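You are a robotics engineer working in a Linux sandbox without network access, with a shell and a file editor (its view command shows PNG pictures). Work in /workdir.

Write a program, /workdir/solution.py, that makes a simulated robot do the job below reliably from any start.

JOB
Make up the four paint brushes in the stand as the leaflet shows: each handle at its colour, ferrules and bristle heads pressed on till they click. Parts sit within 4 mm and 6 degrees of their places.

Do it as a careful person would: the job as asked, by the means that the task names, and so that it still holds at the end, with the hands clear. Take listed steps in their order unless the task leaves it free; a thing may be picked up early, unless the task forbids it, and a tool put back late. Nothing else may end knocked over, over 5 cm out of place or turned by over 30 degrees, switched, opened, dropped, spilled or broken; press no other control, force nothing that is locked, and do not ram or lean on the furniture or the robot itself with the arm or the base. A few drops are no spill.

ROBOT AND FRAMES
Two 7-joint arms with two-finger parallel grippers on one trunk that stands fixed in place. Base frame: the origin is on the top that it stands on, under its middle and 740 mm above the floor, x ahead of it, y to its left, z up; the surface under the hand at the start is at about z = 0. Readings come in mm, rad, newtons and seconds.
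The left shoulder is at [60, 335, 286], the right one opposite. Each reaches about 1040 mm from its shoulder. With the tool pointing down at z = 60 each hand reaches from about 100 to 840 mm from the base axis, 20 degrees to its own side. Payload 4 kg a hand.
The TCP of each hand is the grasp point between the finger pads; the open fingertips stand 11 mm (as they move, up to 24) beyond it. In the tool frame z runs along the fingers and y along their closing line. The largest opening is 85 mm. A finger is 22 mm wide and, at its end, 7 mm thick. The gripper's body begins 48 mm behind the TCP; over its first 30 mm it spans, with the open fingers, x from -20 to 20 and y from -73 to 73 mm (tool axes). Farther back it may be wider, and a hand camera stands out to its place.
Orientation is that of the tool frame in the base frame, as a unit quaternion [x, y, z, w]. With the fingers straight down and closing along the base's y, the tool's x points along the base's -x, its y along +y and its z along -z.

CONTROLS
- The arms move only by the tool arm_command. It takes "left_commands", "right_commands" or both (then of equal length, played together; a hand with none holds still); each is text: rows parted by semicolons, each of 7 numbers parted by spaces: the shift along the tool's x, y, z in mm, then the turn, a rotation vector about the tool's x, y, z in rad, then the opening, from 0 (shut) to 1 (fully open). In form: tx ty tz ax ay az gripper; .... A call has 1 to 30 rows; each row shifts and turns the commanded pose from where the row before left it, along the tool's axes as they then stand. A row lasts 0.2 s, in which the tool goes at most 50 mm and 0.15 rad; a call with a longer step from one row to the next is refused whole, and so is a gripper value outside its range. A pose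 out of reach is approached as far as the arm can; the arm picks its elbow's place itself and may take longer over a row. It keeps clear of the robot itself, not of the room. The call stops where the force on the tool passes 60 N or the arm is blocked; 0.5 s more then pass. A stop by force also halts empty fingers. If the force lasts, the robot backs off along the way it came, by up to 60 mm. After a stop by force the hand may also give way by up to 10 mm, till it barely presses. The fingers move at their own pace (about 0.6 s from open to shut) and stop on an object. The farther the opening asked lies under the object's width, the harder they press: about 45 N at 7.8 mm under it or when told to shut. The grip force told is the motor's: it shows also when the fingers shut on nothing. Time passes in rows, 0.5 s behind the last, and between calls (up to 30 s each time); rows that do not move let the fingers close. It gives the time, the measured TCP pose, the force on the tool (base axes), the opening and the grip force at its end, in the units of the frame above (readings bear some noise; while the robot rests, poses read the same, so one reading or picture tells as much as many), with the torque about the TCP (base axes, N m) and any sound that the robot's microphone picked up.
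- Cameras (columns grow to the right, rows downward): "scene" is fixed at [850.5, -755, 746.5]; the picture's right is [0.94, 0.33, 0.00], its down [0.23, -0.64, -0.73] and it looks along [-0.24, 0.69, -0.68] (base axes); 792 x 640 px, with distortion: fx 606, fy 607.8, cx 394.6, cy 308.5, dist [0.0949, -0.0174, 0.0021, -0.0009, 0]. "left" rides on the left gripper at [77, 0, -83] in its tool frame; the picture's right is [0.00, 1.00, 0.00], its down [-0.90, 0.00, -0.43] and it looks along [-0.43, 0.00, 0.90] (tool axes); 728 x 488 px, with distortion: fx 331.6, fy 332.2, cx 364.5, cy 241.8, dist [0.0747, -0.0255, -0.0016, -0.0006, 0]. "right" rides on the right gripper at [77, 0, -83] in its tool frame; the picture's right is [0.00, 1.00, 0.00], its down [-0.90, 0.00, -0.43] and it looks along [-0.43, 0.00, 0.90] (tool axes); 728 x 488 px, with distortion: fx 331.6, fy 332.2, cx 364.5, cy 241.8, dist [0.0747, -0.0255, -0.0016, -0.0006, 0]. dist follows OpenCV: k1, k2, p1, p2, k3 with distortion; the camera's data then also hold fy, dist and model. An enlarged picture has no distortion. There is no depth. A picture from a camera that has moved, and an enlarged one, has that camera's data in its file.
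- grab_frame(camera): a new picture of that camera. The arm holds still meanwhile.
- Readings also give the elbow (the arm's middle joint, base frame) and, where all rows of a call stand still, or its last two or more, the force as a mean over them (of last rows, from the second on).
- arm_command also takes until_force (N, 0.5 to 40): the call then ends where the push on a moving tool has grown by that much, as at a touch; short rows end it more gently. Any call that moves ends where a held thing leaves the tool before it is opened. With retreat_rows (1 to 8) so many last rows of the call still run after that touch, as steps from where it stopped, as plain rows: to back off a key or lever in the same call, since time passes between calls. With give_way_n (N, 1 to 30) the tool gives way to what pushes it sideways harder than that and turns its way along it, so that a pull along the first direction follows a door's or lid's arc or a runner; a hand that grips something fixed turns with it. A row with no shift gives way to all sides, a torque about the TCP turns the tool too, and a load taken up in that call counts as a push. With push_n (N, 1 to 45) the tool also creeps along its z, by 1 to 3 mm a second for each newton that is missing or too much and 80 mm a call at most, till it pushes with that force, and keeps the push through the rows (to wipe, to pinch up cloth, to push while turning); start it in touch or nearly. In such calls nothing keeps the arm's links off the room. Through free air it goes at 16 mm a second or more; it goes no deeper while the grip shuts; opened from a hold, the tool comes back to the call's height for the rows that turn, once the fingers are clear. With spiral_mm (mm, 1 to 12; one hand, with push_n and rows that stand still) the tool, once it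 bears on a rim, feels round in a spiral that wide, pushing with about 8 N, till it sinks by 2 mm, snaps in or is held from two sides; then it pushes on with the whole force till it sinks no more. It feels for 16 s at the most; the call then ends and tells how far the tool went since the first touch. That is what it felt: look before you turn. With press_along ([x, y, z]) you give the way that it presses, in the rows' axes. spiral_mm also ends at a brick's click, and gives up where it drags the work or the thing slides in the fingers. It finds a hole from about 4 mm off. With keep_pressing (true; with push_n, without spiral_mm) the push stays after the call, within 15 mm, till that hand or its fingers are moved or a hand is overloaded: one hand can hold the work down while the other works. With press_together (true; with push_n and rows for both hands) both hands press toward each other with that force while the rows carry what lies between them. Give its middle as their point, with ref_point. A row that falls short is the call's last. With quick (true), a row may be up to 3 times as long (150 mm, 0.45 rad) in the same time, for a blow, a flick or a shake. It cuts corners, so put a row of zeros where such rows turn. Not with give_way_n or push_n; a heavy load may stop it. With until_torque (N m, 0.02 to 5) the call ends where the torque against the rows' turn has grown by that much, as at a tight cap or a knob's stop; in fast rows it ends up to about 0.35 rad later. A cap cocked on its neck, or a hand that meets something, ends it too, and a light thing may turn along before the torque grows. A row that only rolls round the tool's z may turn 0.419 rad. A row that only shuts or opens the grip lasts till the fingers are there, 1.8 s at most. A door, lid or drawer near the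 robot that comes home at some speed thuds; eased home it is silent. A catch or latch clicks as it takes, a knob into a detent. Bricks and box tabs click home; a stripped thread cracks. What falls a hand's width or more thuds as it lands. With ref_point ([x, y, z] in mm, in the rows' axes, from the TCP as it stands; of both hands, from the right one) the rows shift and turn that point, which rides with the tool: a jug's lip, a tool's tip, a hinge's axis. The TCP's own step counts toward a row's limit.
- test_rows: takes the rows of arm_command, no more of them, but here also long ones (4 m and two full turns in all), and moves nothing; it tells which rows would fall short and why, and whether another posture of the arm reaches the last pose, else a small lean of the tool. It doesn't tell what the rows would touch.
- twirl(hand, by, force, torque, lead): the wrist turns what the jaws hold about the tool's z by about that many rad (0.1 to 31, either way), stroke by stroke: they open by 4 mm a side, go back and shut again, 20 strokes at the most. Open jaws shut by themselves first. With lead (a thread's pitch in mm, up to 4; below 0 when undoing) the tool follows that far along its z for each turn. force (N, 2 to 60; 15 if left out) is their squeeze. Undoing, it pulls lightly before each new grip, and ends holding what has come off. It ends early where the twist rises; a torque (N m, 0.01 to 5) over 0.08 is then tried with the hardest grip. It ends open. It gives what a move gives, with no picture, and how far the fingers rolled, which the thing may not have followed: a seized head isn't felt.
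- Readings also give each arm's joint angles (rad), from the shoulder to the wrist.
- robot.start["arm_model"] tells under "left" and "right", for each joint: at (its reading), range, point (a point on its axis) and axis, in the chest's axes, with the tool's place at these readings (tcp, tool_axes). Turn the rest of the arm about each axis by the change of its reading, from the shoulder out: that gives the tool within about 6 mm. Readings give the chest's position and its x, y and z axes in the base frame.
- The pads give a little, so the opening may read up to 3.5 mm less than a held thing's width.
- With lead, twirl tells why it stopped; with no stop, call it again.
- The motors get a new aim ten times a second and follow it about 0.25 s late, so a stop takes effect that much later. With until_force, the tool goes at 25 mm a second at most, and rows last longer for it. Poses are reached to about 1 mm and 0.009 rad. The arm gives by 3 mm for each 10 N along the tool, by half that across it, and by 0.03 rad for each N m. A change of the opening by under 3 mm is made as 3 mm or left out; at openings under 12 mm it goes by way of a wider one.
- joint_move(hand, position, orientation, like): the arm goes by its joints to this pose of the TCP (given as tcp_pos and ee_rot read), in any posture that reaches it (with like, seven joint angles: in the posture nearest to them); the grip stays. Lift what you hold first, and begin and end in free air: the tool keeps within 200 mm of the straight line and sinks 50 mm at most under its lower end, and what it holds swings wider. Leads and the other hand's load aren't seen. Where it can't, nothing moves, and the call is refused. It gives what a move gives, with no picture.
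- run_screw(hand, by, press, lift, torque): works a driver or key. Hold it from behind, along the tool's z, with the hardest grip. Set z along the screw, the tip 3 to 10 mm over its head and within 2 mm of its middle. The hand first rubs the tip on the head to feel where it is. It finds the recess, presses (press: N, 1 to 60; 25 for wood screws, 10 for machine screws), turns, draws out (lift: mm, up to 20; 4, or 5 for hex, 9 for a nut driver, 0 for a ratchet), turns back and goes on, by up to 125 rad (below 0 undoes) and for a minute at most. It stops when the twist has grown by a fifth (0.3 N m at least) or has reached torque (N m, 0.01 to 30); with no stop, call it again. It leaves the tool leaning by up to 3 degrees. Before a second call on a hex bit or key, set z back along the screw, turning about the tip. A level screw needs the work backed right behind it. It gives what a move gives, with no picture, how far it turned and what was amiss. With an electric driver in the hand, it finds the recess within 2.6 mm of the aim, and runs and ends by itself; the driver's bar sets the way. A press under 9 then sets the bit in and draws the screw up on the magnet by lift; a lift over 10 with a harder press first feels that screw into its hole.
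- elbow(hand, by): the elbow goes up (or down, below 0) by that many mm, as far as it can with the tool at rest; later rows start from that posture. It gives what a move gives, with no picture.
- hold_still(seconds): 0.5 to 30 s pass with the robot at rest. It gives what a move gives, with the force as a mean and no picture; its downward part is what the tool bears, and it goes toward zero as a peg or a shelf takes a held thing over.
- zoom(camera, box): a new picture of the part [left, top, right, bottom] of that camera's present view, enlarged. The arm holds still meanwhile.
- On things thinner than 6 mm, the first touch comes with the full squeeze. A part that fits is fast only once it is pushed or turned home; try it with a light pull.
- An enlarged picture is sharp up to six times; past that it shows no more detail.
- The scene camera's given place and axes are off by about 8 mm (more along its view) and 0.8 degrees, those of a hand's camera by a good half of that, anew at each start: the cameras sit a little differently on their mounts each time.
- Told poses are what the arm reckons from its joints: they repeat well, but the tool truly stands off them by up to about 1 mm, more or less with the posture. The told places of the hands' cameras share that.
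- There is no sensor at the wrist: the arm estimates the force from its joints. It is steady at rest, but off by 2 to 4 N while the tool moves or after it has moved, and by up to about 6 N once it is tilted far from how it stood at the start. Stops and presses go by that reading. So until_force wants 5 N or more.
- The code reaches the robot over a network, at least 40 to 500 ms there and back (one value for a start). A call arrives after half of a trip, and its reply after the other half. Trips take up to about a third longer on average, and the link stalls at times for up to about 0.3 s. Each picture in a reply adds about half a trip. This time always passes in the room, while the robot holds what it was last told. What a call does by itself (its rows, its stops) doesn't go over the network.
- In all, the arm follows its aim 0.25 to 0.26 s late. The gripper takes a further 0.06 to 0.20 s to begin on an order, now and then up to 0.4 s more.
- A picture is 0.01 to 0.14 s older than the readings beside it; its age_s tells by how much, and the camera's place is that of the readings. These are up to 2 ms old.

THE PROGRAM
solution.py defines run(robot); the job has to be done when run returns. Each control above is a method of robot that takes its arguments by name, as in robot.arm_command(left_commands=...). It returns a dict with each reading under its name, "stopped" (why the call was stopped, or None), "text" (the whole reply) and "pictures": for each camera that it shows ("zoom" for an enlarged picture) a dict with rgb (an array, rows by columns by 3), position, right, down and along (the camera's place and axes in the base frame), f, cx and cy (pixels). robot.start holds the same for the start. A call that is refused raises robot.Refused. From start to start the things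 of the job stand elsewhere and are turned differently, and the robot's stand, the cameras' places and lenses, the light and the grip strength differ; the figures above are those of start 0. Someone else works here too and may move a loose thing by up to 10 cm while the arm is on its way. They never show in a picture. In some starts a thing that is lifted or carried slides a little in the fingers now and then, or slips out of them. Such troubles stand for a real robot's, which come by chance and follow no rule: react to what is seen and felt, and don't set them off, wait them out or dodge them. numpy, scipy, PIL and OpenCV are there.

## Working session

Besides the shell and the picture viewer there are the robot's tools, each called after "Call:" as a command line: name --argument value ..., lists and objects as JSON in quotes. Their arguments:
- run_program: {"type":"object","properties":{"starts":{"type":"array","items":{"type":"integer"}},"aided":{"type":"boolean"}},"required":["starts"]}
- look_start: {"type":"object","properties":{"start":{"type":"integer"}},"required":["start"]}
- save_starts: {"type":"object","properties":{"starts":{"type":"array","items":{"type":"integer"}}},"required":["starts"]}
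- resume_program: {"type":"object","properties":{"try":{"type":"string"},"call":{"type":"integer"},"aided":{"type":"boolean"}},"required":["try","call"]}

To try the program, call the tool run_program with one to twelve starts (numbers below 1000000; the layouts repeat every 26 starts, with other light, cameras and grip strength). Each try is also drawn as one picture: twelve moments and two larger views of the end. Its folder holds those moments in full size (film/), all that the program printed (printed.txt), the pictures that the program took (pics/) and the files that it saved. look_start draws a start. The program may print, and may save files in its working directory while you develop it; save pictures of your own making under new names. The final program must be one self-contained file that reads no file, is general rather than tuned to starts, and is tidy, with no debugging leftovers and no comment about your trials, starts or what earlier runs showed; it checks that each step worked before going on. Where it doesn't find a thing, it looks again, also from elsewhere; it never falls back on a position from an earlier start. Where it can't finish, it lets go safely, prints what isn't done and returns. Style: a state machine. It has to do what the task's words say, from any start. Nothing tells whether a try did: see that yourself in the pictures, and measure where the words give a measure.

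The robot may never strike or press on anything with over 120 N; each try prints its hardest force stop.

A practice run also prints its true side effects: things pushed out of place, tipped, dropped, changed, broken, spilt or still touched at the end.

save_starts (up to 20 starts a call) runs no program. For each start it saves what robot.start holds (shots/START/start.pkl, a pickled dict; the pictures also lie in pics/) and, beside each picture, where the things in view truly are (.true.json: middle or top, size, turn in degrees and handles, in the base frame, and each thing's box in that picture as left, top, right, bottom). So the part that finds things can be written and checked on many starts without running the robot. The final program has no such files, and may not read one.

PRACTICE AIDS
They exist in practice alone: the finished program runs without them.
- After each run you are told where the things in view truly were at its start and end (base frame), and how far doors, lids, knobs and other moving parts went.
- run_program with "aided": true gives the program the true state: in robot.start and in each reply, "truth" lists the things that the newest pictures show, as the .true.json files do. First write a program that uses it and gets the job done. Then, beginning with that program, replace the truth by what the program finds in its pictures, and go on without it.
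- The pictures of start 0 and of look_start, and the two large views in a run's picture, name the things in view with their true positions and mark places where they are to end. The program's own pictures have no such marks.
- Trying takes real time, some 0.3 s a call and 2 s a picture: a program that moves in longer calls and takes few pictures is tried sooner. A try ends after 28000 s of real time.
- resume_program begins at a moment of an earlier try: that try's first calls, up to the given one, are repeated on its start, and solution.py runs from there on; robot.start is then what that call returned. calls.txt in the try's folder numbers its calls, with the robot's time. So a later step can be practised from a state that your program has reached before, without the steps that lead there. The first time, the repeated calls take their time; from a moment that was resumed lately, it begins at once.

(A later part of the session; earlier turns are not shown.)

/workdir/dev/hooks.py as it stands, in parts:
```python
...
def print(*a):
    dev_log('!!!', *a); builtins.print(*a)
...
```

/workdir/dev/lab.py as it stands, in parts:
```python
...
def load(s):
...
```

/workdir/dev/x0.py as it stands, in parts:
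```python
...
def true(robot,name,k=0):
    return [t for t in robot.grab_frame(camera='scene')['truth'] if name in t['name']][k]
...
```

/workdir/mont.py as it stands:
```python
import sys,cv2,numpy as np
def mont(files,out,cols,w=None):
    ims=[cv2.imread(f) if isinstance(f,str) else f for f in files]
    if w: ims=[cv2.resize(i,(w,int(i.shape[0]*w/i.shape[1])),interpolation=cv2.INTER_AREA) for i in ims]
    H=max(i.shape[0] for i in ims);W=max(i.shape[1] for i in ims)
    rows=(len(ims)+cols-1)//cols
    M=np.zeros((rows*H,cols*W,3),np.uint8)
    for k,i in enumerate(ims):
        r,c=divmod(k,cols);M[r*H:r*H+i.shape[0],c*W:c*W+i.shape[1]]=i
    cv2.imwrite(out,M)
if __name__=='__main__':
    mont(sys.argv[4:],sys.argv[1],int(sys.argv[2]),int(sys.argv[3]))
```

```bash
cd /workdir && cat src/g_machine.py; cat dev/hooks.py
```

```text
# ---------------------------------------------------------------- the state machine

class State(Enum):
    FIND_STAND = auto()
    UNFOLD = auto()
    CALIBRATE = auto()
    SURVEY = auto()
    CHOOSE = auto()
    SKIP = auto()
    APPROACH = auto()
    PICK = auto()
    CARRY = auto()
    HAND_OVER = auto()
    SET_DOWN = auto()
    ALIGN = auto()
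    INSERT = auto()
    PRESS = auto()
    LET_GO = auto()
    VERIFY = auto()
    REGRIP = auto()
    FINAL_CHECK = auto()
    RECOVER = auto()
    GIVE_UP = auto()
    DONE = auto()


MOST_TROUBLES, MOST_SURVEYS, MOST_REGRIPS, MOST_STEPS = 25, 5, 2, 400
LOOKOUTS = ((400, 430, 400), (450, 220, 430), (560, 260, 400))
CALIBRATION_VIEWS = ((0, 260, 0), (-80, 330, 0), (0, 220, 25), (80, 330, 0), (140, 280, 0), (-140, 280, 0))
# For each round of a search: (front, along) of the spot on the board, the camera's range and its yaw.
SURVEY_VIEWS = (((70, 215, 470, 0),),
                ((110, 110, 330, 0), (90, 350, 330, 0)),
                ((120, 120, 380, 70), (20, 420, 380, -40)),
                ((-30, 130, 420, -70), (170, 330, 300, 40)))


class Job:
    """Each state is the method of that name, which returns the next state."""

    def __init__(self, robot):
        self.robot = robot
        self.bench = Bench(robot)
        self.planner = Planner(self.bench)
        self.part = self.arm = self.grasp = None
        self.steps = self.troubles = self.surveys = self.misses = 0
        self.given_up = False

    def run(self):
        state = State.FIND_STAND
        while state is not State.DONE:
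            self.steps += 1
            if self.steps > MOST_STEPS or self.troubles > MOST_TROUBLES:
                state = State.GIVE_UP
            dev_state(self, state)  #DEV
            try:
                state = getattr(self, state.name.lower())()
            except (Trouble, self.robot.Refused) as trouble:
                print(f"{state.name}: {trouble}")
                self.troubles += 1
                state = State.RECOVER

    # Getting about

    def travel(self, arm, goal):
        if (distance(arm.tool, goal) < (12, 6)).all():
            return arm.settle(goal)
        tools, joints = self.planner.route(arm, goal), arm.chain.posture(goal)[1]
        arm.parked = False
        for stretch in np.array_split(tools, 1 + int(abs(joints[6] - arm.joints[6]) / 1.5)):
            arm.move(*stretch, pace=32.0 if arm.load else 45.0)
            arm.raise_elbow()
        if (distance(arm.tool, goal) > (8, 3)).any() and not arm.take_posture(goal, joints):
            raise Trouble(f"the {arm.name} arm fell short")

    def park(self, arm, keep_clear=Boxes.of()):
        if not arm.parked or arm.boxes().gap(keep_clear, ELBOW_ROOM) < ELBOW_ROOM:
            goal = self.planner.parking(arm, keep_clear)
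            if goal is None:
                raise NoWay(f"no room for the {arm.name} arm")
            self.travel(arm, goal)
            arm.parked = True

    def park_both(self):
        for arm in sorted(self.bench.arms, key=lambda arm: arm.side * arm.tool[1, 3]):
            self.park(arm)

    def reach(self, arm, goal):
        """Travel, with the other arm out of the way."""
        self.park(self.bench.other(arm), swept(arm, goal))
        self.travel(arm, goal)

    def visit(self, arm, *view):
        """Bring a hand's camera to a viewpoint, if it can get there."""
        tool = self.planner.viewpoint(arm, *view)
        if tool is None:
            return False
        arm.set_jaws(FULL_OPENING)
        try:
            self.reach(arm, tool)
        except NoWay:
            return False
        arm.settle(tool, 1.5)
        return True

    # Finding things

    def find_stand(self):
        bench = self.bench
        for lookout in (None, *LOOKOUTS):
            for arm in bench.arms if lookout else ():
                self.travel(arm, frame(-Z, Y, np.multiply(lookout, (1, arm.side, 1))))
            for camera in bench.cameras:
                if found := sight_stand(bench.look(camera)):
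                    bench.board = bench.stand = levelled(found.pose)
                    return State.UNFOLD
        raise Trouble("the stand does not show")

    def unfold(self):
        """Bring the arms into the elbow-up posture that the plans count on."""
        for arm in self.bench.arms:
            arm.raise_elbow()
            aloft = shift(z=max(0, 420 - arm.tool[2, 3])) @ arm.tool
            if abs(arm.joints[0]) > np.pi / 2 and (posture := arm.chain.posture(aloft)):
                arm.move(aloft)
                arm.take_posture(aloft, posture[1])
        return State.CALIBRATE

    def calibrate(self):
        """See the stand from several sides, to learn its place and how the cameras truly sit."""
        bench, sightings = self.bench, []
        for arm in bench.arms:
            for yaw, range_, tilt in CALIBRATION_VIEWS:
                there = self.visit(arm, STAND_TOP * Z, range_, yaw, (tilt, tilt + 10, tilt - 10))
                if there and (sighting := bench.sighting(arm.camera, 20)):
                    sightings.append(sighting)
            if sum(camera is arm.camera for camera, _, _ in sightings) < 2:
                raise Trouble(f"the stand does not show from the {arm.name} hand")
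        bench.calibrate_hands(sightings)
        self.park_both()
        bench.calibrate_scene()
        return State.SURVEY

    def survey(self):
        """Look over the board for the missing parts, from other places each time."""
        bench, views = self.bench, []
        spots = SURVEY_VIEWS[self.surveys % len(SURVEY_VIEWS)]
        self.surveys += 1
        for arm, (front, along, range_, yaw) in itertools.product(bench.arms, spots):
            target = np.array([front, along * arm.side, BOARD_TOP])
            if self.visit(arm, target, range_, yaw * arm.side, (0, 8, 16, 24, 32, -8, -16)):
                views.append(bench.look(arm.camera, bench.patch(*target[:2], 0.39 * range_, 0.54 * range_), 0.7))
        self.park_both()
        views += [bench.look(bench.scene, bench.patch(65, along, 185, 170), 0.7) for along in (280, 0, -280)]
        bench.refresh([view for view in views if view])
        return State.CHOOSE

    def choose(self):
        """Take the easiest part of the leaflet's present step, or move aside one that is in its way."""
        bench = self.bench
        loose, due = bench.loose_parts(), bench.due_parts()
        if not due:
            return State.FINAL_CHECK
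        found = [part for part in loose if part.pose is not None]
        if self.surveys < 2 and any(part.pose is None and not part.skipped for part in loose):
            return State.SURVEY
        due = [part for part in due if part in found]
        near = [part for part in found if any(part is not mate and part.boxes().gap(mate.boxes()) < 30 for mate in due)]
        for parts, direct in ((due, True), (due, False), (near, False)):
            grasps = [grasp for part in parts if (grasp := self.planner.grasp(part, direct))]
            if grasps:
                self.grasp = min(grasps, key=lambda grasp: grasp.cost + len(grasp.part.failures))
                self.part, self.arm = self.grasp.part, self.grasp.arm
                return State.APPROACH
        return State.SURVEY if self.surveys < MOST_SURVEYS else State.SKIP

    def skip(self):
        """Leave out the parts that cannot be found or reached, and what goes onto them."""
        due = self.bench.due_parts()
        for part in self.bench.parts:
            part.skipped |= part in due or bool(part.carrier and part.carrier.skipped)
        self.surveys = 0
        return State.CHOOSE

    # Picking up

    def approach(self):
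        """Go to the part and look again, since it may have been moved."""
        bench, part, arm = self.bench, self.part, self.arm
        expected = part.pose
        self.reach(arm, self.grasp.tool(self.grasp.standoff + 25))
        arm.set_jaws(self.grasp.opening)
        if not bench.track(part, bench.views(part.boxes().grown(14), arm)):
            bench.look_round(arm)
        elif (distance(expected, part.pose) < (12, 12)).all():
            if grasp := self.planner.grasp(part, self.grasp.direct, like=self.grasp):
                self.grasp = grasp
                return State.PICK
            part.failures += (self.grasp,)
        return State.CHOOSE

    def pick(self):
        part, arm, grasp = self.part, self.arm, self.grasp
        arm.set_jaws(grasp.opening)
        arm.way_out = grasp.tool(grasp.standoff + 25)
        arm.settle(grasp.tool(grasp.standoff - 4))
        left = arm.feel(grasp.tool(), 8)
        if left > 4:
            raise Trouble(f"the {arm.name} hand met something {left:.0f} mm short of the {part.name}")
        if left > 1:
            arm.settle(arm.tool @ shift(z=-1.5))
        arm.take(part, grasp.hold.width)
        arm.way_out = shift(z=35) @ arm.tool
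        arm.back_out()
        self.misses = 0
        return State.CARRY

    def carry(self):
        """Decide where the held part goes next."""
        part, arm = self.part, self.arm
        if part not in self.bench.due_parts() or self.misses > 5:
            return State.HAND_OVER if dangles(part, hold_of(arm)) and self.misses < 9 else State.SET_DOWN
        return State.ALIGN if self.planner.seating(arm, part, inv(arm.grip)) else State.HAND_OVER

    def hand_over(self):
        """Pass the part to the other hand: from a hold by its sides to one from its top end, or back."""
        bench, part, giver = self.bench, self.part, self.arm
        taker = bench.other(giver)
        meeting = self.planner.meeting(giver, part, hold_of(giver))
        if not meeting:
            return State.SET_DOWN
        _, place, hold = meeting
        taker.set_jaws(hold.width + 14)
        try:
            self.reach(giver, giver.carrying(place))
            self.travel(taker, place @ hold.tool @ shift(z=-standoff(part, hold) - 15))
        except NoWay:
            return State.SET_DOWN
        bench.measure_grip(giver, bench.hand_views(part.boxes().grown(14), taker))
        holds = [(cost + distance(hold.tool, option.tool)[1] / 10, option)
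                 for cost, option in self.planner.takeovers(taker, part, hold_of(giver))
                 if (distance(place @ hold.tool, part.pose @ option.tool) < (15, 14)).all()]
        best = cheapest(holds, lambda option: self.planner.effort(taker, part.pose @ option.tool))
        if not best:
            self.misses += 1
            return State.CARRY
        hold = best[1]
        goal = part.pose @ hold.tool
        taker.way_out = goal @ shift(z=-standoff(part, hold) - 15)
        taker.settle(goal @ shift(z=4 - standoff(part, hold)))
        if (left := taker.feel(goal, 7)) > 3:
            raise Trouble(f"the {taker.name} hand met something {left:.0f} mm short of the {part.name}")
        taker.take(part, hold.width)
        taker.way_out, giver.way_out = None, giver.tool @ shift(z=-standoff(part, hold_of(giver)) - 25)
        self.arm, self.misses = taker, 0
        giver.release(giver.opening + 12)
        giver.back_out()
        return State.CARRY

    def set_down(self):
        """Lay the held part on a free spot of the board."""
        part, arm = self.part, self.arm
        place = self.planner.set_down_pose(arm, part, hold_of(arm))
        if place is None:
            raise Trouble(f"no room to lay the {part.name} down")
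        self.reach(arm, arm.carrying(shift(z=50) @ place))
        arm.way_out = arm.tool
        arm.feel(arm.carrying(shift(z=-4) @ place), 6)
        arm.way_out = arm.tool @ shift(z=-standoff(part, hold_of(arm)) - 25)
        arm.release(arm.opening + 12)
        arm.back_out()
        part.failures += (self.grasp,)
        self.bench.look_round(arm)
        return State.CHOOSE

    # Seating

    def align(self):
        """Hold the part over its place, and measure both it and what it goes onto."""
        bench, part, arm = self.bench, self.part, self.arm
        _, roll = self.planner.seating(arm, part, inv(arm.grip))
        arm.grip = arm.grip @ roll
        hover = self.planner.hover(part)
        self.reach(arm, arm.carrying(shift(z=20) @ hover))
        arm.settle(arm.carrying(hover))
        views = bench.views(bench.joint_region(part), arm, 2 + (self.misses > 0))
        bench.measure_grip(arm, views)
        bench.measure_carrier(part, views)
        if (distance(part.pose, self.planner.hover(part)) > (6, 4)).any():
            self.misses += 0.5
            return State.CARRY
        return State.INSERT

    def insert(self):
        """Lower the part until it touches; if that is early, look whether it is on the rim or past it."""
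        bench, part, arm = self.bench, self.part, self.arm
        seat, depth = bench.seat_of(part), part.kind.depth
        arm.clicked = False
        arm.way_out = arm.carrying(seat @ shift(z=depth + 14))
        arm.move(arm.way_out)
        arm.settle(arm.carrying(seat @ shift(z=depth + 6)), 0.5)
        arm.feel(arm.carrying(seat @ shift(z=-8)), 8, pace=4.0)
        dev_log("insert", bench.seat_gap(part), arm.force)  #DEV
        if bench.seat_gap(part) > part.kind.entered and self.misses >= 2:
            arm.push(10, spiral_mm=4)
            dev_log("spiral", bench.seat_gap(part), arm.force)  #DEV
        if bench.seat_gap(part) > part.kind.entered and not arm.clicked:
            views = bench.views(bench.joint_region(part), arm, 3)
            shown = bench.measure_grip(arm, views)
            bench.measure_carrier(part, views)
            if not shown or bench.seat_gap(part) > depth - 3.5:
                raise Trouble(f"the {part.name} came down on the rim")
        return State.PRESS

    def press(self):
        """A ferrule or a head has to click; a handle only has to reach the bottom of its socket."""
        part, arm = self.part, self.arm
        if part.carrier:
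            arm.press_home()
        elif self.bench.seat_gap(part) > part.kind.entered:
            for force in (15, 25, 6):
                arm.push(force)
            if self.bench.seat_gap(part) > part.kind.entered:
                raise Trouble(f"the {part.name} stuck in its socket")
        return State.LET_GO

    def let_go(self):
        """Stand the brush straight and open the hand."""
        part, arm = self.part, self.arm
        place = self.bench.place_of(part)
        arm.move(arm.carrying(shift(z=(part.pose - place)[2, 3]) @ place))
        dev_log("let go", arm.force, arm.tool[:3, 3])  #DEV
        arm.way_out = arm.tool @ shift(z=-standoff(part, hold_of(arm)) - 25)
        part.seated, part.home = True, arm.clicked or not part.carrier
        arm.release(arm.opening + 16)
        arm.back_out()
        return State.VERIFY

    def verify(self):
        bench, part = self.bench, self.part
        if not bench.measure_seated(part, bench.views(part.boxes().grown(14), self.arm)):
            self.park_both()
            if not bench.measure_seated(part, bench.views(part.boxes().grown(14), count=3)):
                bench.forget(part)
                raise Trouble(f"the {part.name} is not at its place")
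        self.surveys = 0
        return State.CHOOSE if part.home or part.regrips >= MOST_REGRIPS else State.REGRIP

    def regrip(self):
        """Take hold of a part on its brush again, to press it home or to stand the brush straight."""
        part = self.part
        part.regrips += 1
        grasp = self.planner.grasp(part, False)
        if not grasp:
            raise Trouble(f"no room to take hold of the {part.name} again")
        self.arm = arm = grasp.arm
        arm.set_jaws(grasp.opening)
        self.reach(arm, grasp.tool(grasp.standoff + 25))
        arm.way_out = arm.tool
        arm.settle(grasp.tool(grasp.standoff - 4))
        arm.feel(grasp.tool(), 8)
        arm.take(part, grasp.hold.width)
        arm.clicked = part.home
        return State.PRESS

    def final_check(self):
        """With the hands clear, see that each brush stands whole and straight."""
        bench = self.bench
        self.park_both()
        for self.part in bench.parts:
            part = self.part
            if part.kind is HEAD and part.seated:
                views = bench.views((part.boxes() + part.carrier.boxes()).grown(12), count=3)
                if not bench.measure_seated(part, views):
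                    bench.forget(part)
                    return State.SURVEY
                if (distance(part.pose, bench.place_of(part)) > (2.4, 4)).any() and part.regrips < MOST_REGRIPS:
                    return State.REGRIP
        self.report()
        return State.DONE

    def report(self):
        undone = [part.name for part in self.bench.parts if not part.home]
        print("Not home: " + ", ".join(undone) if undone else "All four brushes are made up.")

    # When things go wrong

    def recover(self):
        """Get the hands back into free air, and go on from what they still hold."""
        bench = self.bench
        self.misses += 1
        readings = self.robot.hold_still(seconds=0.5)
        for arm in sorted(bench.arms, key=lambda arm: arm.load is not None):
            arm.read(readings)
            if arm is self.arm and arm.opening < 4:
                arm.load = None
                bench.forget(self.part)
            if not arm.load and arm.asked == 0:
                arm.set_jaws(arm.opening + 12)
            arm.back_out()
        if not bench.calibrated:
            return State.FIND_STAND
        if self.arm and self.arm.load:
            return State.CARRY
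        if self.grasp:
            self.grasp.part.failures += (self.grasp,)
            bench.look_round(self.arm)
        return State.CHOOSE

    def give_up(self):
        """Leave the rest undone, lay down what is held and clear the hands; if that fails too, stop."""
        if self.given_up or not self.bench.calibrated:
            self.report()
            return State.DONE
        self.given_up, self.steps, self.troubles = True, 0, 0
        for part in self.bench.parts:
            part.skipped, part.regrips = True, MOST_REGRIPS
        return State.RECOVER


def run(robot):
    Job(robot).run()

# ---- development hooks
import time, pickle, builtins, os, resource
cv2.setNumThreads(1)
np.set_printoptions(precision=1, suppress=True, linewidth=200)
class DEV: log=None; truth={}; n=0; t0=time.time(); clock=0; job=None; calls=0; pics=0
def dev_log(*a):
    if DEV.log is None: DEV.log=open('log.txt','w')
    builtins.print(*[('%.2f'%x if isinstance(x,float) else x) for x in a], file=DEV.log, flush=True)
def print(*a):
    dev_log('!!!', *a); builtins.print(*a)
def dev_state(job, state):
    DEV.job=job
    dev_log('==', state.name, job.part and job.part.name, job.arm and job.arm.name, 'real %d cpu %d clock %d call %d rss %d'%(time.time()-DEV.t0, time.process_time(), DEV.clock, DEV.calls, resource.getrusage(0).ru_maxrss/1024))
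def dev_reply(arm, r):
    DEV.clock=r.get('clock',0); DEV.calls+=r is not arm.robot.start
    extra=[l[:170] for l in r['text'].split('\n') if l and not l.startswith(('left_','right_','chest','clock')) and 'joints allow' not in l and 'as much as was asked' not in l and not l.startswith('stops so far')]
    with open('trace.txt','a') as f: builtins.print(DEV.calls,arm.name[0],arm.tool[:3,3],'z',np.round(arm.tool[:3,2],2).tolist(),'F',arm.force,'w',arm.opening,'q',np.round(arm.joints,2).tolist(),file=f)
    if extra and r is not arm.robot.start: dev_log('   >', arm.name[0], *extra)
def dev_picture(camera, r):
    DEV.calls+=1; DEV.pics+=1
    th=r.get('truth') or []
    for t in th: DEV.truth[t['name']]=[u for u in th if u['name']==t['name']]
def dev_draw(view,shape,T,crop=300):
    im=view.rgb[...,::-1].copy()
    e=visible_edges(shape,T,view)[0]
    a=view.project(moved(T,e['middle']-e['half']*.5))[0];b=view.project(moved(T,e['middle']+e['half']*.5))[0]
    for p,q in zip(a,b): cv2.line(im,tuple((p*16).round().astype(int)),tuple((q*16).round().astype(int)),(0,255,0),1,cv2.LINE_AA,4)
    return cv2.resize(im,(im.shape[1]*480//im.shape[0],480),interpolation=cv2.INTER_AREA)
def dev_fit(tag, part, f, views):
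    DEV.n+=1; err=''
    name=part.name if part else 'brush stand'
    c=moved(f.pose,Z*(f.shape.height/2 if part else 40))
    ts=[t for k,v in DEV.truth.items() for t in v if all(w in k for w in name.split()[-2:])]
    B=DEV.job.bench.board
    if ts:
        t=min(ts,key=lambda t:norm(c-t['centre']));err='err %s tilt %.1f/%s'%((c-t['centre'])@B[:3,:3],np.degrees(np.arccos(np.clip(f.pose[2,2],-1,1))),t.get('tilt'))
    dev_log('   fit %d'%DEV.n, tag, name, 'merit %.2f share %.2f firm %.2f col %.2f seen %d'%(f.merit,f.share,f.firmness,f.colour,f.seen), 'at',moved(inv(B),c), err, 'g%.1f'%part.grooves if part and part.kind is FERRULE else '')
    os.makedirs('fits',exist_ok=True)
    if tag!='found' and views:
        cv2.imwrite('fits/%03d_%s.jpg'%(DEV.n,tag),np.hstack([dev_draw(v,f.shape,f.pose) for v in views[:3]]))
    pickle.dump(dict(tag=tag,name=name,pose=f.pose,guess=part and part.pose,B=B,stand=DEV.job.bench.stand,truth=ts,
        arms={a.name:(a.tool,a.joints,a.opening,a.grip,a.load and a.load.name) for a in DEV.job.bench.arms},
        parts=[(p.name,p.pose,p.seated) for p in DEV.job.bench.parts],
        views=[dict(n=v.serial,f=v.f,c=v.centre,pose=v.pose,bl=(v.blockers.middles,v.blockers.axes,v.blockers.halves),tint=v.tint,doubt=v.doubt) for v in views]),open('fits/%03d.pkl'%DEV.n,'wb'))
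DROPS=0
if DROPS:
    _move=Arm.move;_rng=np.random.default_rng(int(time.time()*1e3)%100000+os.getpid());_dropped=set()
    def move(self,*poses,pace=45.0):
        if self.load and pace==32.0 and self.load.name not in _dropped and _rng.random()<DROPS:
            _dropped.add(self.load.name);steps=self.steps_along(poses,pace);k=_rng.integers(len(steps))
            self.send(steps[:k+1]);dev_log('!!! test drop',self.load.name,moved(inv(DEV.job.bench.board),self.load.middle))
            load,self.load=self.load,None;self.set_jaws(self.opening+5);self.set_jaws(0);self.load=load
            return self.send([np.zeros(6)])
        return _move(self,*poses,pace=pace)
    Arm.move=move
FAULTS=0
if FAULTS:
    _insert=Job.insert;_seen={}
    def insert(self):
        k=_seen[self.part.name]=_seen.get(self.part.name,0)+1;n=list(_seen).index(self.part.name)
        if n==0 and k==1: dev_log('!!! test handback');self.misses=6;return State.CARRY
        if n==3: dev_log('!!! test giveup');self.troubles=99;return State.CARRY
        return _insert(self)
    Job.insert=insert
FAULTS2=0
if FAULTS2:
    _insert=Job.insert;_press=Job.press;_seen={};_skipped=set();_r=np.random.default_rng(os.getpid())
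    def insert(self):
        k=_seen[self.part.name]=_seen.get(self.part.name,0)+1;n=list(_seen).index(self.part.name)
        if n in (1,5,10) and k<=3:
            e=_r.choice((-1,1))*(7 if n==1 else 3.2);dev_log('!!! test offset',e);b=self.bench;n0=[0]
            def seat_of(p): n0[0]+=1;return Bench.seat_of(b,p)@shift(0,e*(n0[0]==1),0)
            b.seat_of=seat_of
        return _insert(self)
    def press(self):
        n=list(_seen).index(self.part.name)
        if n in (6,9,12) and n not in _skipped: _skipped.add(n);dev_log('!!! test nopress',self.arm.clicked);return State.LET_GO
        return _press(self)
    Job.insert=insert;Job.press=press
```

```bash
cd /workdir && cat ed.py lg.sh && cat dev/lab.py && cat dev/t26.py && ls runs | tail -30 && ls dev
```

```text
def edit(name,*pairs):
    p=[f for f in __import__('glob').glob('/workdir/src/*.py')+__import__('glob').glob('/workdir/dev/*.py') if name in f.split('/')[-1]][0];s=open(p).read()
    for pair in pairs:
        if len(pair)==2:
            a,b=pair
            assert s.count(a)==1,(s.count(a),a)
            s=s.replace(a,b)
        else:
            a,z,b=pair
            assert s.count(a)==1,(s.count(a),a)
            i=s.index(a);j=s.index(z,i) if z else len(s)
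            s=s[:i]+b+s[j:]
    open(p,'w').write(s)
#!/bin/bash
# lg.sh run pattern before after
sed 's/merit/m/;s/share/s/;s/firm/f/;s/ col/ c/;s/real [0-9]* cpu [0-9]* //;s/ rss.*//' runs/$1/log.txt | grep -v -E "^(ease|== (CARRY|PRESS|LET_GO|CHOOSE))" | grep -E -B${3:-6} -A${4:-8} -m${5:-3} "$2" | cut -c1-190
import sys,pickle,time,glob,json
sys.path.insert(0,'/workdir')
for f in ('a_geometry','b_shapes','c_vision','d_arm','e_bench','f_planner'): exec(compile(open(f'/workdir/src/{f}.py').read(),f,'exec'))
from mont import mont
np.set_printoptions(precision=2,suppress=True,linewidth=200)
def told(p): return pose(np.column_stack([p['right'],p['down'],p['along']]),p['position'])
def ortho_fix(T):
    T=T.copy();T[:3,:3]=Rotation.from_matrix(T[:3,:3]).as_matrix();return T
def st(T):
    s=to_step(T);return np.r_[s[:3],np.degrees(s[3:])]
def draw(view,items,scale=1,crop=None):
    im=cv2.resize(view.rgb[...,::-1],None,fx=scale,fy=scale,interpolation=cv2.INTER_CUBIC)
    allp=[]
    for shape,T,col in items:
        e=visible_edges(shape,T,view)[0]
        a=(view.project(moved(T,e['middle']-e['half']*.6))[0]+.5)*scale-.5;b=(view.project(moved(T,e['middle']+e['half']*.6))[0]+.5)*scale-.5
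        allp.append(a)
        for p,q in zip(a,b): cv2.line(im,tuple((p*16).round().astype(int)),tuple((q*16).round().astype(int)),col,1,cv2.LINE_AA,4)
    if crop:
        p=np.concatenate(allp)
        if len(p):
            c=(p.min(0)+p.max(0))/2;h=np.ptp(p,axis=0).max()*.62+8
            im=cv2.warpAffine(im,np.array([[1,0,h-c[0]],[0,1,h-c[1]]]).round(),(int(2*h),int(2*h)))
        im=cv2.resize(im,(crop,crop),interpolation=cv2.INTER_AREA)
    return im
def load(s):
    d=pickle.load(open(f'/workdir/runs/011_start{s}/data.pkl','rb'))
    for x in d['data']:
        bl=Boxes.of()
        for n,(T,e,o) in x['arms'].items(): bl+=(finger_boxes(round(o)) if n==x['cam'] else hand_boxes(o)).at(T)
        x['view']=View(x['pic'],ortho_fix(told(x['pic'])),bl)
    t=[t for t in d['truth'] if t['name']=='brush stand'][0]
    d['B']=shift(*t['centre'][:2])@turn(Z,t['yaw']-90)
    return d
def solve_dims(make,P,free,obs,reach,width,sig=3.0):
    """obs: list of [key,pose,views,slack]; one Gauss-Newton step over dims with poses marginalised."""
    A=np.eye(len(free))/sig**2;b=np.zeros(len(free));cache={};back=[];tot=[0,0]
    for o in obs:
        key,T,views,slack=o
        if key not in cache:
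            S=make(P,key);D=[]
            for k in free:
                Q=dict(P);Q[k]+=1e-5;D.append((make(Q,key).edges['middle']-S.edges['middle'])/1e-5)
            cache[key]=S,np.stack(D,2)
        S,D=cache[key]
        sm=[x for v in views if (x:=edge_samples(S,T,T,v,reach))]
        if not sm: continue
        w,J,tg,sg,ch=map(np.concatenate,zip(*sm))
        r=tg[:,BINS];h=w*sg[:,BINS]*np.exp(-.5*(r/width)**2);tot[0]+=h.sum();tot[1]+=w.sum();h=h/4/width**2
        K=np.einsum('ni,nik->nk',J[:,:3],D[ch])
        H=J.T@(J*h[:,None])+np.diag(slack**-2.);C=J.T@(K*h[:,None]);g=J.T@(h*r)
        A+=K.T@(K*h[:,None])-C.T@inv(H)@C;b+=K.T@(h*r)-C.T@inv(H)@g;back.append((o,H,C,g))
    d=np.linalg.solve(A,b)
    for k,x in zip(free,d): P[k]+=x
    for o,H,C,g in back: o[1]=o[1]@from_step(inv(H)@(g-C@d))
    return tot[0]/tot[1],np.sqrt(np.diag(inv(A)))
def loadcal(s):
    d=load(s);c=pickle.load(open('/workdir/dev/cal.pkl','rb'))[s];d['B']=c['B']
    for x in d['data']: x['view'].pose=x['view'].pose@c[x['cam']]
    return d
def loadfull(s):
    d=loadcal(s);B=d['B'];tint={}
    for x in d['data']:
        v=x['view']
        if x['tag'] in('cal','stand'):
            p=moved(B,[(u,w,9) for u in(-75,65,90) for w in range(-200,201,20)]);p=p[v.shows(p)]
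            tint.setdefault(x['cam'],[]).append(np.median(v.sample(v.project(p)[0],2),0))
    for x in d['data']:
        v=x['view'];x['view']=View(x['pic'],v.pose,v.blockers+(STAND.body+RACK).at(B).grown(-1),np.median(tint[x['cam']],0))
    return d
def mkground(B):
    def ground(p):
        G=BOARD+RACK+STAND.body;q=moved(inv(B),p)
        return ((abs(q[:,None,:2]-G.middles[:,:2])<G.halves[:,:2]).all(2)*(G.middles+G.halves)[:,2]).max(1)
    def allowed(p):
        q=moved(inv(B),p);return (abs(q[:,0]-70)<200)&(abs(q[:,1])<520)
    return ground,allowed
def dev_reply(*a): pass
def dev_fit(*a): pass
def dev_picture(*a): pass
def truth_bench(s):
    class R: start=pickle.load(open(f'/workdir/shots/{s}/start.pkl','rb'))
    b=Bench(R);th={}
    for f in glob.glob(f'/workdir/shots/{s}/pics/*.true.json'):
        for t in json.load(open(f))['things']: th[t['name'],tuple(t['centre'])]=t
    th=list(th.values());t=[t for t in th if t['name']=='brush stand'][0]
    b.board=b.stand=shift(*t['centre'][:2])@turn(Z,t['yaw']-90)
    for p in b.parts:
        c=[t for t in th if all(w in t['name'] for w in p.name.split()[-2:])]
        if not c: continue
        t=c[0];th.remove(t);h=p.shape.height/2
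        T=shift(*t['centre'])@turn(Z,t['yaw']+180*(p.kind is HANDLE))@turn(X,t['tilt'])@shift(z=-h)
        p.pose=min(resting_poses(p.shape,T,b.ground),key=lambda T:abs(p.shape.body.at(T).corners()[:,2].max()-t['foot_top_z'][1]))
    return b
class DEV: pics=0
def dev_log(*a): print(*a)
def loadfit(run,n):
    d=pickle.load(open(f'/workdir/runs/{run}/fits/{n:03d}.pkl','rb'));V=[]
    for v in d['views']:
        rgb=cv2.imread(sorted(glob.glob(f'/workdir/runs/{run}/pics/*_zoom.png'),key=lambda f:int(f.split('/')[-1].split('_')[0]))[v['n']-1])[...,::-1].copy()
        V.append(View(dict(rgb=rgb,f=v['f'],cx=v['c'][0],cy=v['c'][1]),v['pose'],Boxes(*v['bl']),v['tint'],v['doubt']))
    d['V']=V;return d
def fit_bench(run,n):
    d=pickle.load(open(f'/workdir/runs/{run}/fits/{n:03d}.pkl','rb'))
    class R: start=pickle.load(open(f'/workdir/shots/{int(run.split("start")[1])%26}/start.pkl','rb'))
    b=Bench(R);b.board=d['B'];b.stand=d['stand'];b.calibrated=True
    for p,(n,T,s) in zip(b.parts,d['parts']): p.pose=T;p.seated=s
    b.N={p.name:p for p in b.parts}
    for a in b.arms:
        a.tool,a.joints,a.opening,a.grip,l=d['arms'][a.name];a.load=b.N.get(l);a.elbow=a.chain.forward(a.joints)[1]
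    return b
exec(open('/workdir/dev/lab.py').read())
rng=np.random.default_rng(int(sys.argv[1]));t0=time.time();res=[];Z0=LEAFLET_ZONE
def leaf(s):
    t=[t for f in glob.glob(f'shots/{s}/pics/*.true.json') for t in json.load(open(f))['things'] if t['name']=='brush leaflet'][0]
    return Boxes.of((-200,0,-214,214,0,296)).at(shift(*t['centre'][:2])@turn(Z,t['yaw']-90)@shift(x=100)@turn(Y,-24.5))
while time.time()-t0<float(sys.argv[2]):
    s=rng.integers(26);b=truth_bench(s);P=Planner(b);p=b.parts[rng.integers(4,13)];L=leaf(s)
    for q in b.parts:
        q.seated=q is not p and (q.level<p.level or q.level==p.level and rng.random()<.5);q.pose=b.place_of(q) if q.seated else None
    rests=[r.pose for r in p.shape.rests]
    k=0 if rng.random()<.7 else rng.integers(len(rests));R=rests[k];R=shift(*-moved(R,Z*p.shape.height/2)[:2])@R
    u,v,yaw=rng.uniform(-160,-40),rng.normal()*110,rng.choice([90,270])+rng.normal()*35
    p.pose=resting_poses(p.shape,b.board@shift(u,v)@turn(Z,yaw)@R,b.ground)[0]
    if p.boxes().gap(b.supports()+L)<-2.5 or p.boxes().gap(b.part_boxes(p))<0 or k and abs(p.pose[2,:3]).max()<.98: continue
    LEAFLET_ZONE=Z0;g0=bool(P.grasp(p,False));LEAFLET_ZONE=L.at(inv(b.board));g1=g0 or bool(P.grasp(p,False))
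    res.append((u,g0,g1))
    if not g1 and len(sys.argv)>3: print(round(st(b.board)[5]),p.name,'rest',k,'u%d v%d z%d yaw%d'%(u,v,p.middle[2],yaw%180),end=' | ')
res=np.array(res)
for lo in range(-160,-40,20): x=res[(res[:,0]>=lo)&(res[:,0]<lo+20)];print(lo,len(x),x[:,1:].sum(0),end=' | ')
print()
017_start16
017_start2
017_start3
017_start4
017_start7
017_start9
018_start30
018_start31
018_start32
018_start33
018_start34
018_start35
018_start36
018_start37
018_start38
018_start39
023_start0
023_start2
023_start30
023_start34
024_start1019
024_start1028
024_start1037
024_start1039
025_start1008
025_start1019
025_start1035
025_start1037
025_start1057
025_start1074
cal.pkl
collect.py
hooks.py
k.py
lab.py
meas.py
partfits.pkl
standfits.pkl
t1.py
t10.py
t11.py
t12.py
t13.py
t14.py
t15.py
t16.py
t17.py
t18.py
t19.py
t2.py
t20.py
t21.py
t22.py
t23.py
t24.py
t25.py
t26.py
t3.py
t4.py
t5.py
t6.py
t7.py
t8.py
t9.py
x0.py
x1.py
```

View /workdir/start0/pics/000_scene.png

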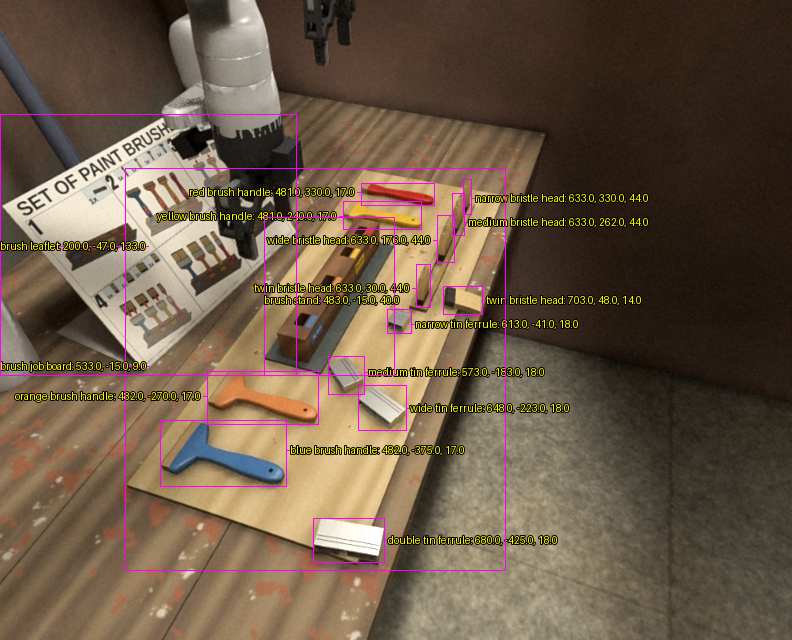

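```bash
cd /workdir && for r in runs/025_*; do echo "== $r"; grep -E '^!!!' $r/log.txt | cut -c1-170 | uniq -c | head -30; done; cat dev/t23.py; cat dev/t16.py
```

```text
== runs/025_start1008
      1 !!! test drop orange handle [  95.2 -194.6  105.2]
      1 !!! HAND_OVER: the orange handle slipped out of the left hand
      1 !!! HAND_OVER: the yellow handle slipped out of the left hand
      1 !!! test drop blue handle [  -0.2 -124.4  185.8]
      1 !!! ALIGN: the blue handle slipped out of the right hand
      1 !!! test drop red handle [ 35.9 227.8 173.9]
      1 !!! ALIGN: the red handle slipped out of the right hand
      1 !!! HAND_OVER: the left arm was stopped: stopped in row 3 (left hand): the force on the tool passed its limit at 66 N (the readings are from after the stop); the commande
      1 !!! HAND_OVER: the left arm was stopped: stopped in row 3 (left hand): the force on the tool passed its limit at 68 N (the readings are from after the stop); the commande
      1 !!! HAND_OVER: the left arm was stopped: stopped in row 2 (left hand): the force on the tool passed its limit at 71 N (the readings are from after the stop); the commande
      1 !!! HAND_OVER: the left arm was stopped: stopped in row 3 (left hand): the force on the tool passed its limit at 64 N (the readings are from after the stop); the commande
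      2 !!! HAND_OVER: the left arm was stopped: stopped in row 3 (left hand): the force on the tool passed its limit at 68 N (the readings are from after the stop); the commande
      1 !!! test offset -7
      1 !!! INSERT: the yellow handle came down on the rim
      1 !!! test drop yellow handle [ -1.1  60.1 165.8]
      1 !!! ALIGN: the yellow handle slipped out of the left hand
      1 !!! HAND_OVER: the narrow ferrule slipped out of the right hand
      1 !!! test drop wide head [ 74.5  72.2 102.2]
      1 !!! HAND_OVER: the wide head slipped out of the right hand
      1 !!! test offset -3.20
      1 !!! INSERT: the wide head came down on the rim
      1 !!! test offset -3.20
      1 !!! test nopress False
      1 !!! Not home: blue handle, yellow handle, double ferrule, medium ferrule, first twin head, second twin head, medium head
== runs/025_start1019
      1 !!! test drop red handle [  4.2 342.4  66.1]
      1 !!! HAND_OVER: the red handle slipped out of the left hand
      1 !!! test offset 7
      1 !!! INSERT: the blue handle came down on the rim
      1 !!! test offset 7
      1 !!! INSERT: the blue handle came down on the rim
      1 !!! test offset 7
      1 !!! INSERT: the blue handle came down on the rim
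      1 !!! test drop double ferrule [  81.4 -189.6  148.5]
      1 !!! ALIGN: the double ferrule slipped out of the left hand
      1 !!! test offset -3.20
      1 !!! INSERT: the narrow ferrule came down on the rim
      1 !!! test offset -3.20
      1 !!! INSERT: the narrow ferrule came down on the rim
      1 !!! test offset -3.20
      1 !!! INSERT: the narrow ferrule came down on the rim
      1 !!! test drop narrow ferrule [-24.9 128.6 234.5]
      1 !!! ALIGN: the narrow ferrule slipped out of the left hand
      2 !!! test nopress False
      1 !!! test offset 3.20
      1 !!! INSERT: the wide head came down on the rim
      1 !!! test drop wide head [-23.9 -25.3 263.4]
      1 !!! ALIGN: the wide head slipped out of the left hand
      1 !!! test drop first twin head [154.2  25.9  52.2]
      1 !!! HAND_OVER: the first twin head slipped out of the left hand
      1 !!! test nopress False
      1 !!! test offset -3.20
      1 !!! INSERT: the wide head came down on the rim
      1 !!! test offset -3.20
      1 !!! INSERT: the wide head came down on the rim
== runs/025_start1035
      1 !!! test offset -7
      1 !!! INSERT: the yellow handle came down on the rim
      1 !!! test offset -7
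      1 !!! INSERT: the yellow handle came down on the rim
      1 !!! test offset 7
      1 !!! test offset -3.20
      1 !!! INSERT: the medium ferrule came down on the rim
      1 !!! test offset -3.20
      1 !!! INSERT: the medium ferrule came down on the rim
      1 !!! test offset -3.20
      1 !!! INSERT: the medium ferrule came down on the rim
      2 !!! test nopress False
      1 !!! test drop wide head [ 60.6  40.7 223.8]
      1 !!! ALIGN: the wide head slipped out of the left hand
      1 !!! test offset 3.20
      1 !!! test nopress False
      1 !!! All four brushes are made up.
== runs/025_start1037
      1 !!! test drop yellow handle [ 31.6  72.5 176.8]
      1 !!! ALIGN: the yellow handle slipped out of the right hand
      1 !!! test drop red handle [ 19.8 227.4 163.5]
      1 !!! ALIGN: the red handle slipped out of the right hand
      1 !!! test offset -7
      1 !!! INSERT: the blue handle came down on the rim
      1 !!! test offset -7
      1 !!! INSERT: the blue handle came down on the rim
      1 !!! test offset -7
      1 !!! INSERT: the blue handle came down on the rim
      1 !!! test offset 3.20
      1 !!! test nopress False
      1 !!! HAND_OVER: the double ferrule slipped out of the right hand
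      1 !!! test nopress False
      1 !!! test offset -3.20
      1 !!! INSERT: the wide head came down on the rim
      1 !!! test offset -3.20
      1 !!! INSERT: the wide head came down on the rim
      1 !!! test offset 3.20
      1 !!! INSERT: the wide head came down on the rim
      1 !!! test nopress False
      1 !!! All four brushes are made up.
== runs/025_start1057
      1 !!! PICK: the orange handle slipped out of the right hand
      1 !!! test drop yellow handle [ 19.4 188.5 121.7]
      1 !!! HAND_OVER: the yellow handle slipped out of the left hand
      1 !!! test drop blue handle [   2.9 -247.5   66. ]
      1 !!! HAND_OVER: the blue handle slipped out of the right hand
      1 !!! test offset 7
      1 !!! INSERT: the orange handle came down on the rim
      1 !!! test offset -7
      1 !!! INSERT: the orange handle came down on the rim
      1 !!! test offset -7
      1 !!! INSERT: the orange handle came down on the rim
      1 !!! PICK: the yellow handle slipped out of the left hand
      1 !!! test drop narrow ferrule [ 97.2 -76.5  52.8]
      1 !!! HAND_OVER: the narrow ferrule slipped out of the right hand
      1 !!! test offset -3.20
      1 !!! INSERT: the medium ferrule came down on the rim
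      1 !!! test drop medium ferrule [-23.7  60.3 243. ]
      1 !!! ALIGN: the medium ferrule slipped out of the left hand
      1 !!! test drop double ferrule [ -24.8 -125.   234.3]
      1 !!! ALIGN: the double ferrule slipped out of the left hand
      1 !!! test nopress False
      1 !!! test drop narrow head [ 15.2 128.9 269. ]
      1 !!! ALIGN: the narrow head slipped out of the left hand
      1 !!! Not home: double ferrule, medium ferrule, first twin head, second twin head, medium head, narrow head
== runs/025_start1074
      1 !!! test drop yellow handle [ -1.5 250.8  60.1]
      1 !!! HAND_OVER: the yellow handle slipped out of the left hand
      1 !!! test offset -7
      1 !!! INSERT: the blue handle came down on the rim
      1 !!! test offset 7
      1 !!! INSERT: the blue handle came down on the rim
      1 !!! test offset 7
      1 !!! INSERT: the blue handle came down on the rim
      1 !!! PICK: the left hand met something 4 mm short of the red handle
      1 !!! test drop narrow ferrule [ 77.9 161.6 160.4]
      1 !!! ALIGN: the narrow ferrule slipped out of the left hand
      1 !!! test drop wide ferrule [-24.3 -25.2 235. ]
      1 !!! ALIGN: the wide ferrule slipped out of the right hand
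      1 !!! test offset 3.20
      1 !!! INSERT: the double ferrule came down on the rim
      1 !!! test offset -3.20
      1 !!! INSERT: the double ferrule came down on the rim
      1 !!! test offset -3.20
      1 !!! INSERT: the double ferrule came down on the rim
      1 !!! test nopress False
      1 !!! test drop second twin head [ 59.6  15.1 227. ]
      1 !!! ALIGN: the second twin head slipped out of the left hand
      1 !!! test nopress False
      1 !!! test offset -3.20
      1 !!! Not home: wide ferrule, wide head
exec(open('/workdir/dev/lab.py').read())
S=sorted(int(d.split('/')[-1]) for d in glob.glob('shots/*'))[int(sys.argv[1])::2];R=[]
for s in S:
    b=truth_bench(s);start=b.scene.robot.start
    for c in b.cameras:
        p=dict(start['pictures'][c.name]);K=np.array([[p['f'],0,p['cx']],[0,p.get('fy',p['f']),p['cy']],[0,0,1]]);K2=K.copy();K2[1,1]=p['f']
        p['rgb']=cv2.undistort(p['rgb'],K,np.array(p['dist']),None,K2)
        bl=Boxes.union(a.own_blockers() if a is c.arm else a.boxes() for a in b.arms)
        v=View(p,c.pose,bl,c.tint);sp=moved(b.board,list(itertools.product((-75,65,90),range(-200,201,20),[9])));sp=sp[v.shows(sp)]
        tint=np.median(v.sample(v.project(sp)[0],2),0) if len(sp)>15 else np.full(3,np.nan)
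        F=sight_stand(v);vis=v.shows(STAND.body.at(b.board).corners(4)).mean()
        R.append((s,c.name,tint,vis,F and np.r_[F.share,F.firmness,F.colour,st(inv(b.board@shift(z=70))@F.pose@shift(z=70))]))
pickle.dump(R,open(f'/tmp/r{sys.argv[1]}.pkl','wb'))
exec(open('/workdir/dev/lab.py').read())
exec(open('/workdir/src/g_machine.py').read())
import os
def put(a,T):
    a.tool=T;a.joints=a.chain.posture(T)[1];a.elbow=a.chain.forward(a.joints)[1]
    if a.load: a.load.pose=T@a.grip
class J(Job):
    def __init__(s,b): s.bench=b;s.planner=Planner(b);s.out=[];s.risk=[];s.g=[];s.q2=[];s.n=0
    def travel(s,a,goal):
        if (distance(a.tool,goal)<(12,6)).all(): return put(a,goal)
        try: r=s.planner.route(a,goal)
        except NoWay: r=None
        a.parked=False;s.n+=1
        if not r:
            s.out.append('NOWAY %s %s'%(s.tag,a.name));b=s.bench;o=b.other(a)
            if os.environ.get('V'):
                print(a.joints,a.chain.posture(goal),'other',o.tool[:3,3],o.joints)
                for T,el in list(list(low_ways(a,goal,b.board))[-1])[::4]:
                    if el is None: print('none');break
                    H=(hand_boxes(a.opening)+(a.load.shape.body.at(a.grip) if a.load else Boxes.of())).at(T);L=a.chain.links(T,el)
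                    print(moved(inv(b.board),T[:3,3]),'hand %d other %d | links %d mast %d other %d'%(H.gap(b.obstacles(a.load)),H.gap(o.boxes()),L.gap(b.fixtures()),L.gap(MAST),L.gap(o.boxes())))
        elif a.load:
            p=moved(inv(s.bench.board),np.array([a.tool]+r)[:,:3,3]);d=norm(np.diff(p,axis=0),axis=1);s.risk.append((d.sum(),d@fall_risk(p[1:])))
        put(a,goal);L=a.chain.links(a.tool,a.elbow);s.g.append([L.gap(x,200) for x in (WALLS.at(s.bench.board),LEAFLET_ZONE.at(s.bench.board),MAST)]);s.q2.append(a.joints[1])
for n in map(int,sys.argv[1:]):
    b=truth_bench(n);j=J(b);P=j.planner;t0=time.time();j.tag='cal';zs=[];nv=[]
    try:
        for a in b.arms:
            nv.append(0)
            for yaw,r,t in CALIBRATION_VIEWS:
                T=P.viewpoint(a,STAND_TOP*Z,r,yaw,(t,t+10,t-10))
                if T is not None: j.reach(a,T);nv[-1]+=1
        j.tag='park';j.park_both()
        for a in b.arms:
            T=P.viewpoint(a,np.array([70,215*a.side,9]),470,0,(0,8,16,24,32,-8,-16))
            if T is None: j.out.append('NOSURVEY')
            else: j.reach(a,T)
        j.park_both()
        for p in b.parts:
            if p.pose is None: p.pose=b.place_of(p);p.seated=True
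        while loose:=b.loose_parts():
            gs=[g for p in loose if p.kind is loose[0].kind and (g:=P.grasp(p,True))]
            if not gs:
                p=loose[0];j.out.append('SHIFT '+p.name+('' if P.grasp(p,False) else ' NONE'));p.pose=b.place_of(p);p.seated=True;continue
            g=min(gs,key=lambda g:g.cost);p,a=g.part,g.arm;j.tag='app '+p.name
            if g.cost>5: j.out.append('%s %.1f'%(p.name,g.cost))
            j.reach(a,g.tool(g.standoff+25));put(a,g.tool());a.load=p;a.grip=inv(g.hold.tool);a.opening=g.hold.width;put(a,shift(z=35)@a.tool)
            if not P.seating(a,p,g.hold.tool):
                m=P.meeting(a,p,g.hold);j.tag='meet '+p.name
                if not m: j.out.append('NOMEET '+p.name);a.load=None;p.pose=b.place_of(p);p.seated=True;continue
                j.reach(a,a.carrying(m[1]));t=b.other(a);t.opening=31;j.travel(t,m[1]@m[2].tool@shift(z=-standoff(p,m[2])-15));zs.append(round(p.middle[2]))
                put(t,m[1]@m[2].tool);t.load=p;t.grip=inv(m[2].tool);a.load=None;put(a,a.tool@shift(z=-standoff(p,g.hold)-25));a=t
            a.grip=a.grip@P.seating(a,p,inv(a.grip))[1];j.tag='hover '+p.name
            j.reach(a,a.carrying(shift(z=20)@P.hover(p)));put(a,a.carrying(b.place_of(p)));h=hold_of(a);a.load=None;p.seated=True;a.opening=33;put(a,a.tool@shift(z=-standoff(p,h)-25))
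        j.park_both()
    except Trouble as e: j.out.append('TROUBLE %s %s'%(j.tag,e))
    r=np.sum(j.risk or [(1,1)],0)
    print(n,'%.0fs'%(time.time()-t0),'yaw %d'%st(b.board)[5],nv,j.n,'len %d risk %.2f'%(r[0],r[1]/r[0]),'gaps',np.min(j.g,0).round(),'q2 %.2f'%min(j.q2),zs,*j.out,sep=' | ',flush=True)
```

```bash
cd /workdir && python - <<'E'
import json,glob
for s in (0,1,2):
    for f in glob.glob(f'shots/{s}/pics/*scene*.true.json'):
        for t in json.load(open(f))['things']:
            if 'leaflet' in t['name'] or 'stand' in t['name']: print(t)
E
nproc; free -g | head -2
```

```text
{'name': 'brush stand', 'centre': [483.0, -15.0, 40.0], 'size': [350.0, 100.0, 61.0], 'yaw': 90.0, 'tilt': 0, 'foot_top_z': [9.0, 70.0], 'box': [264, 217, 394, 375]}
{'name': 'brush leaflet', 'centre': [200.0, -47.0, 133.0], 'size': [420.0, 193.0, 265.0], 'yaw': 82.0, 'tilt': 0, 'foot_top_z': [0.0, 265.0], 'box': [0, 114, 296, 375]}
{'name': 'brush leaflet', 'centre': [244.0, -22.0, 133.0], 'size': [420.0, 193.0, 265.0], 'yaw': 74.0, 'tilt': 0, 'foot_top_z': [0.0, 265.0], 'box': [457, 45, 717, 340]}
{'name': 'brush stand', 'centre': [533.0, 35.0, 40.0], 'size': [350.0, 100.0, 61.0], 'yaw': 90.0, 'tilt': 0, 'foot_top_z': [9.0, 70.0], 'box': [349, 238, 557, 414]}
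{'name': 'brush leaflet', 'centre': [278.0, -220.0, 133.0], 'size': [420.0, 193.0, 265.0], 'yaw': 133.0, 'tilt': 0, 'foot_top_z': [0.0, 265.0], 'box': [97, 76, 361, 333]}
{'name': 'brush stand', 'centre': [423.0, -23.0, 40.0], 'size': [350.0, 100.0, 61.0], 'yaw': 135.0, 'tilt': 0, 'foot_top_z': [9.0, 70.0], 'box': [291, 195, 438, 356]}
2
               total        used        free      shared  buff/cache   available
Mem:               3           0           3           0           0           3
```

```bash
cd /workdir && for r in runs/*; do [ -f $r/log.txt ] && grep -E '^!!!' $r/log.txt | awk -v r=${r#runs/} '/test drop/{t=1;next} /slipped/{ if(!t) print r, $2,$4,$5,$6; t=0}'; done | awk '{print $2, ($4=="twin"?"head":$4)}' | sort | uniq -c; ls runs/025_start1057 runs/025_start1057/film; grep -n "gap\b\|LEAFLET" src/*.py | grep LEAFLET
```

```text
      2 ALIGN: ferrule
      2 ALIGN: head
      5 HAND_OVER: ferrule
      3 HAND_OVER: handle
      1 HAND_OVER: head
      1 PICK: ferrule
      6 PICK: handle
      1 PICK: head
      1 the slipped
runs/025_start1057:
calls.txt
film
film.png
fits
log.txt
pics
printed.txt
solution.py
trace.txt

runs/025_start1057/film:
00_0s.png
01_34s.png
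02_74s.png
03_118s.png
04_210s.png
05_290s.png
06_495s.png
07_684s.png
08_946s.png
09_1106s.png
10_1292s.png
11_1439s.png
src/b_shapes.py:184:LEAFLET_ZONE = Boxes.of((-200, 0, -335, 365, 0, 305)).at(shift(x=-125) @ turn(Y, -24.5))
src/e_bench.py:47:        return MAST + (LEAFLET_ZONE + WALLS).at(self.board) + self.supports()
src/e_bench.py:81:            blockers += (RACK.grown(-0.7) + LEAFLET_ZONE).at(self.board) + STAND.core.at(self.stand)
src/f_planner.py:5:TABLE_FRONT, LEAFLET_FOOT = 255.0, -170.0
src/f_planner.py:107:    return height / 100 + 30 * np.exp(-(2 * np.subtract.outer((TABLE_FRONT, LEAFLET_FOOT), front) / height) ** 2).sum(0)
```

```bash
cd /workdir && cat mont.py && python - <<'E'
import cv2,numpy as np,glob
ims=[cv2.resize(cv2.imread(glob.glob(f'shots/{s}/pics/*scene*.png')[0]),(396,320),interpolation=cv2.INTER_AREA) for s in range(1,13)]
cv2.imwrite('m1.png',np.vstack([np.hstack(ims[i:i+4]) for i in (0,4,8)]))
E
```

```text
import sys,cv2,numpy as np
def mont(files,out,cols,w=None):
    ims=[cv2.imread(f) if isinstance(f,str) else f for f in files]
    if w: ims=[cv2.resize(i,(w,int(i.shape[0]*w/i.shape[1])),interpolation=cv2.INTER_AREA) for i in ims]
    H=max(i.shape[0] for i in ims);W=max(i.shape[1] for i in ims)
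    rows=(len(ims)+cols-1)//cols
    M=np.zeros((rows*H,cols*W,3),np.uint8)
    for k,i in enumerate(ims):
        r,c=divmod(k,cols);M[r*H:r*H+i.shape[0],c*W:c*W+i.shape[1]]=i
    cv2.imwrite(out,M)
if __name__=='__main__':
    mont(sys.argv[4:],sys.argv[1],int(sys.argv[2]),int(sys.argv[3]))
```

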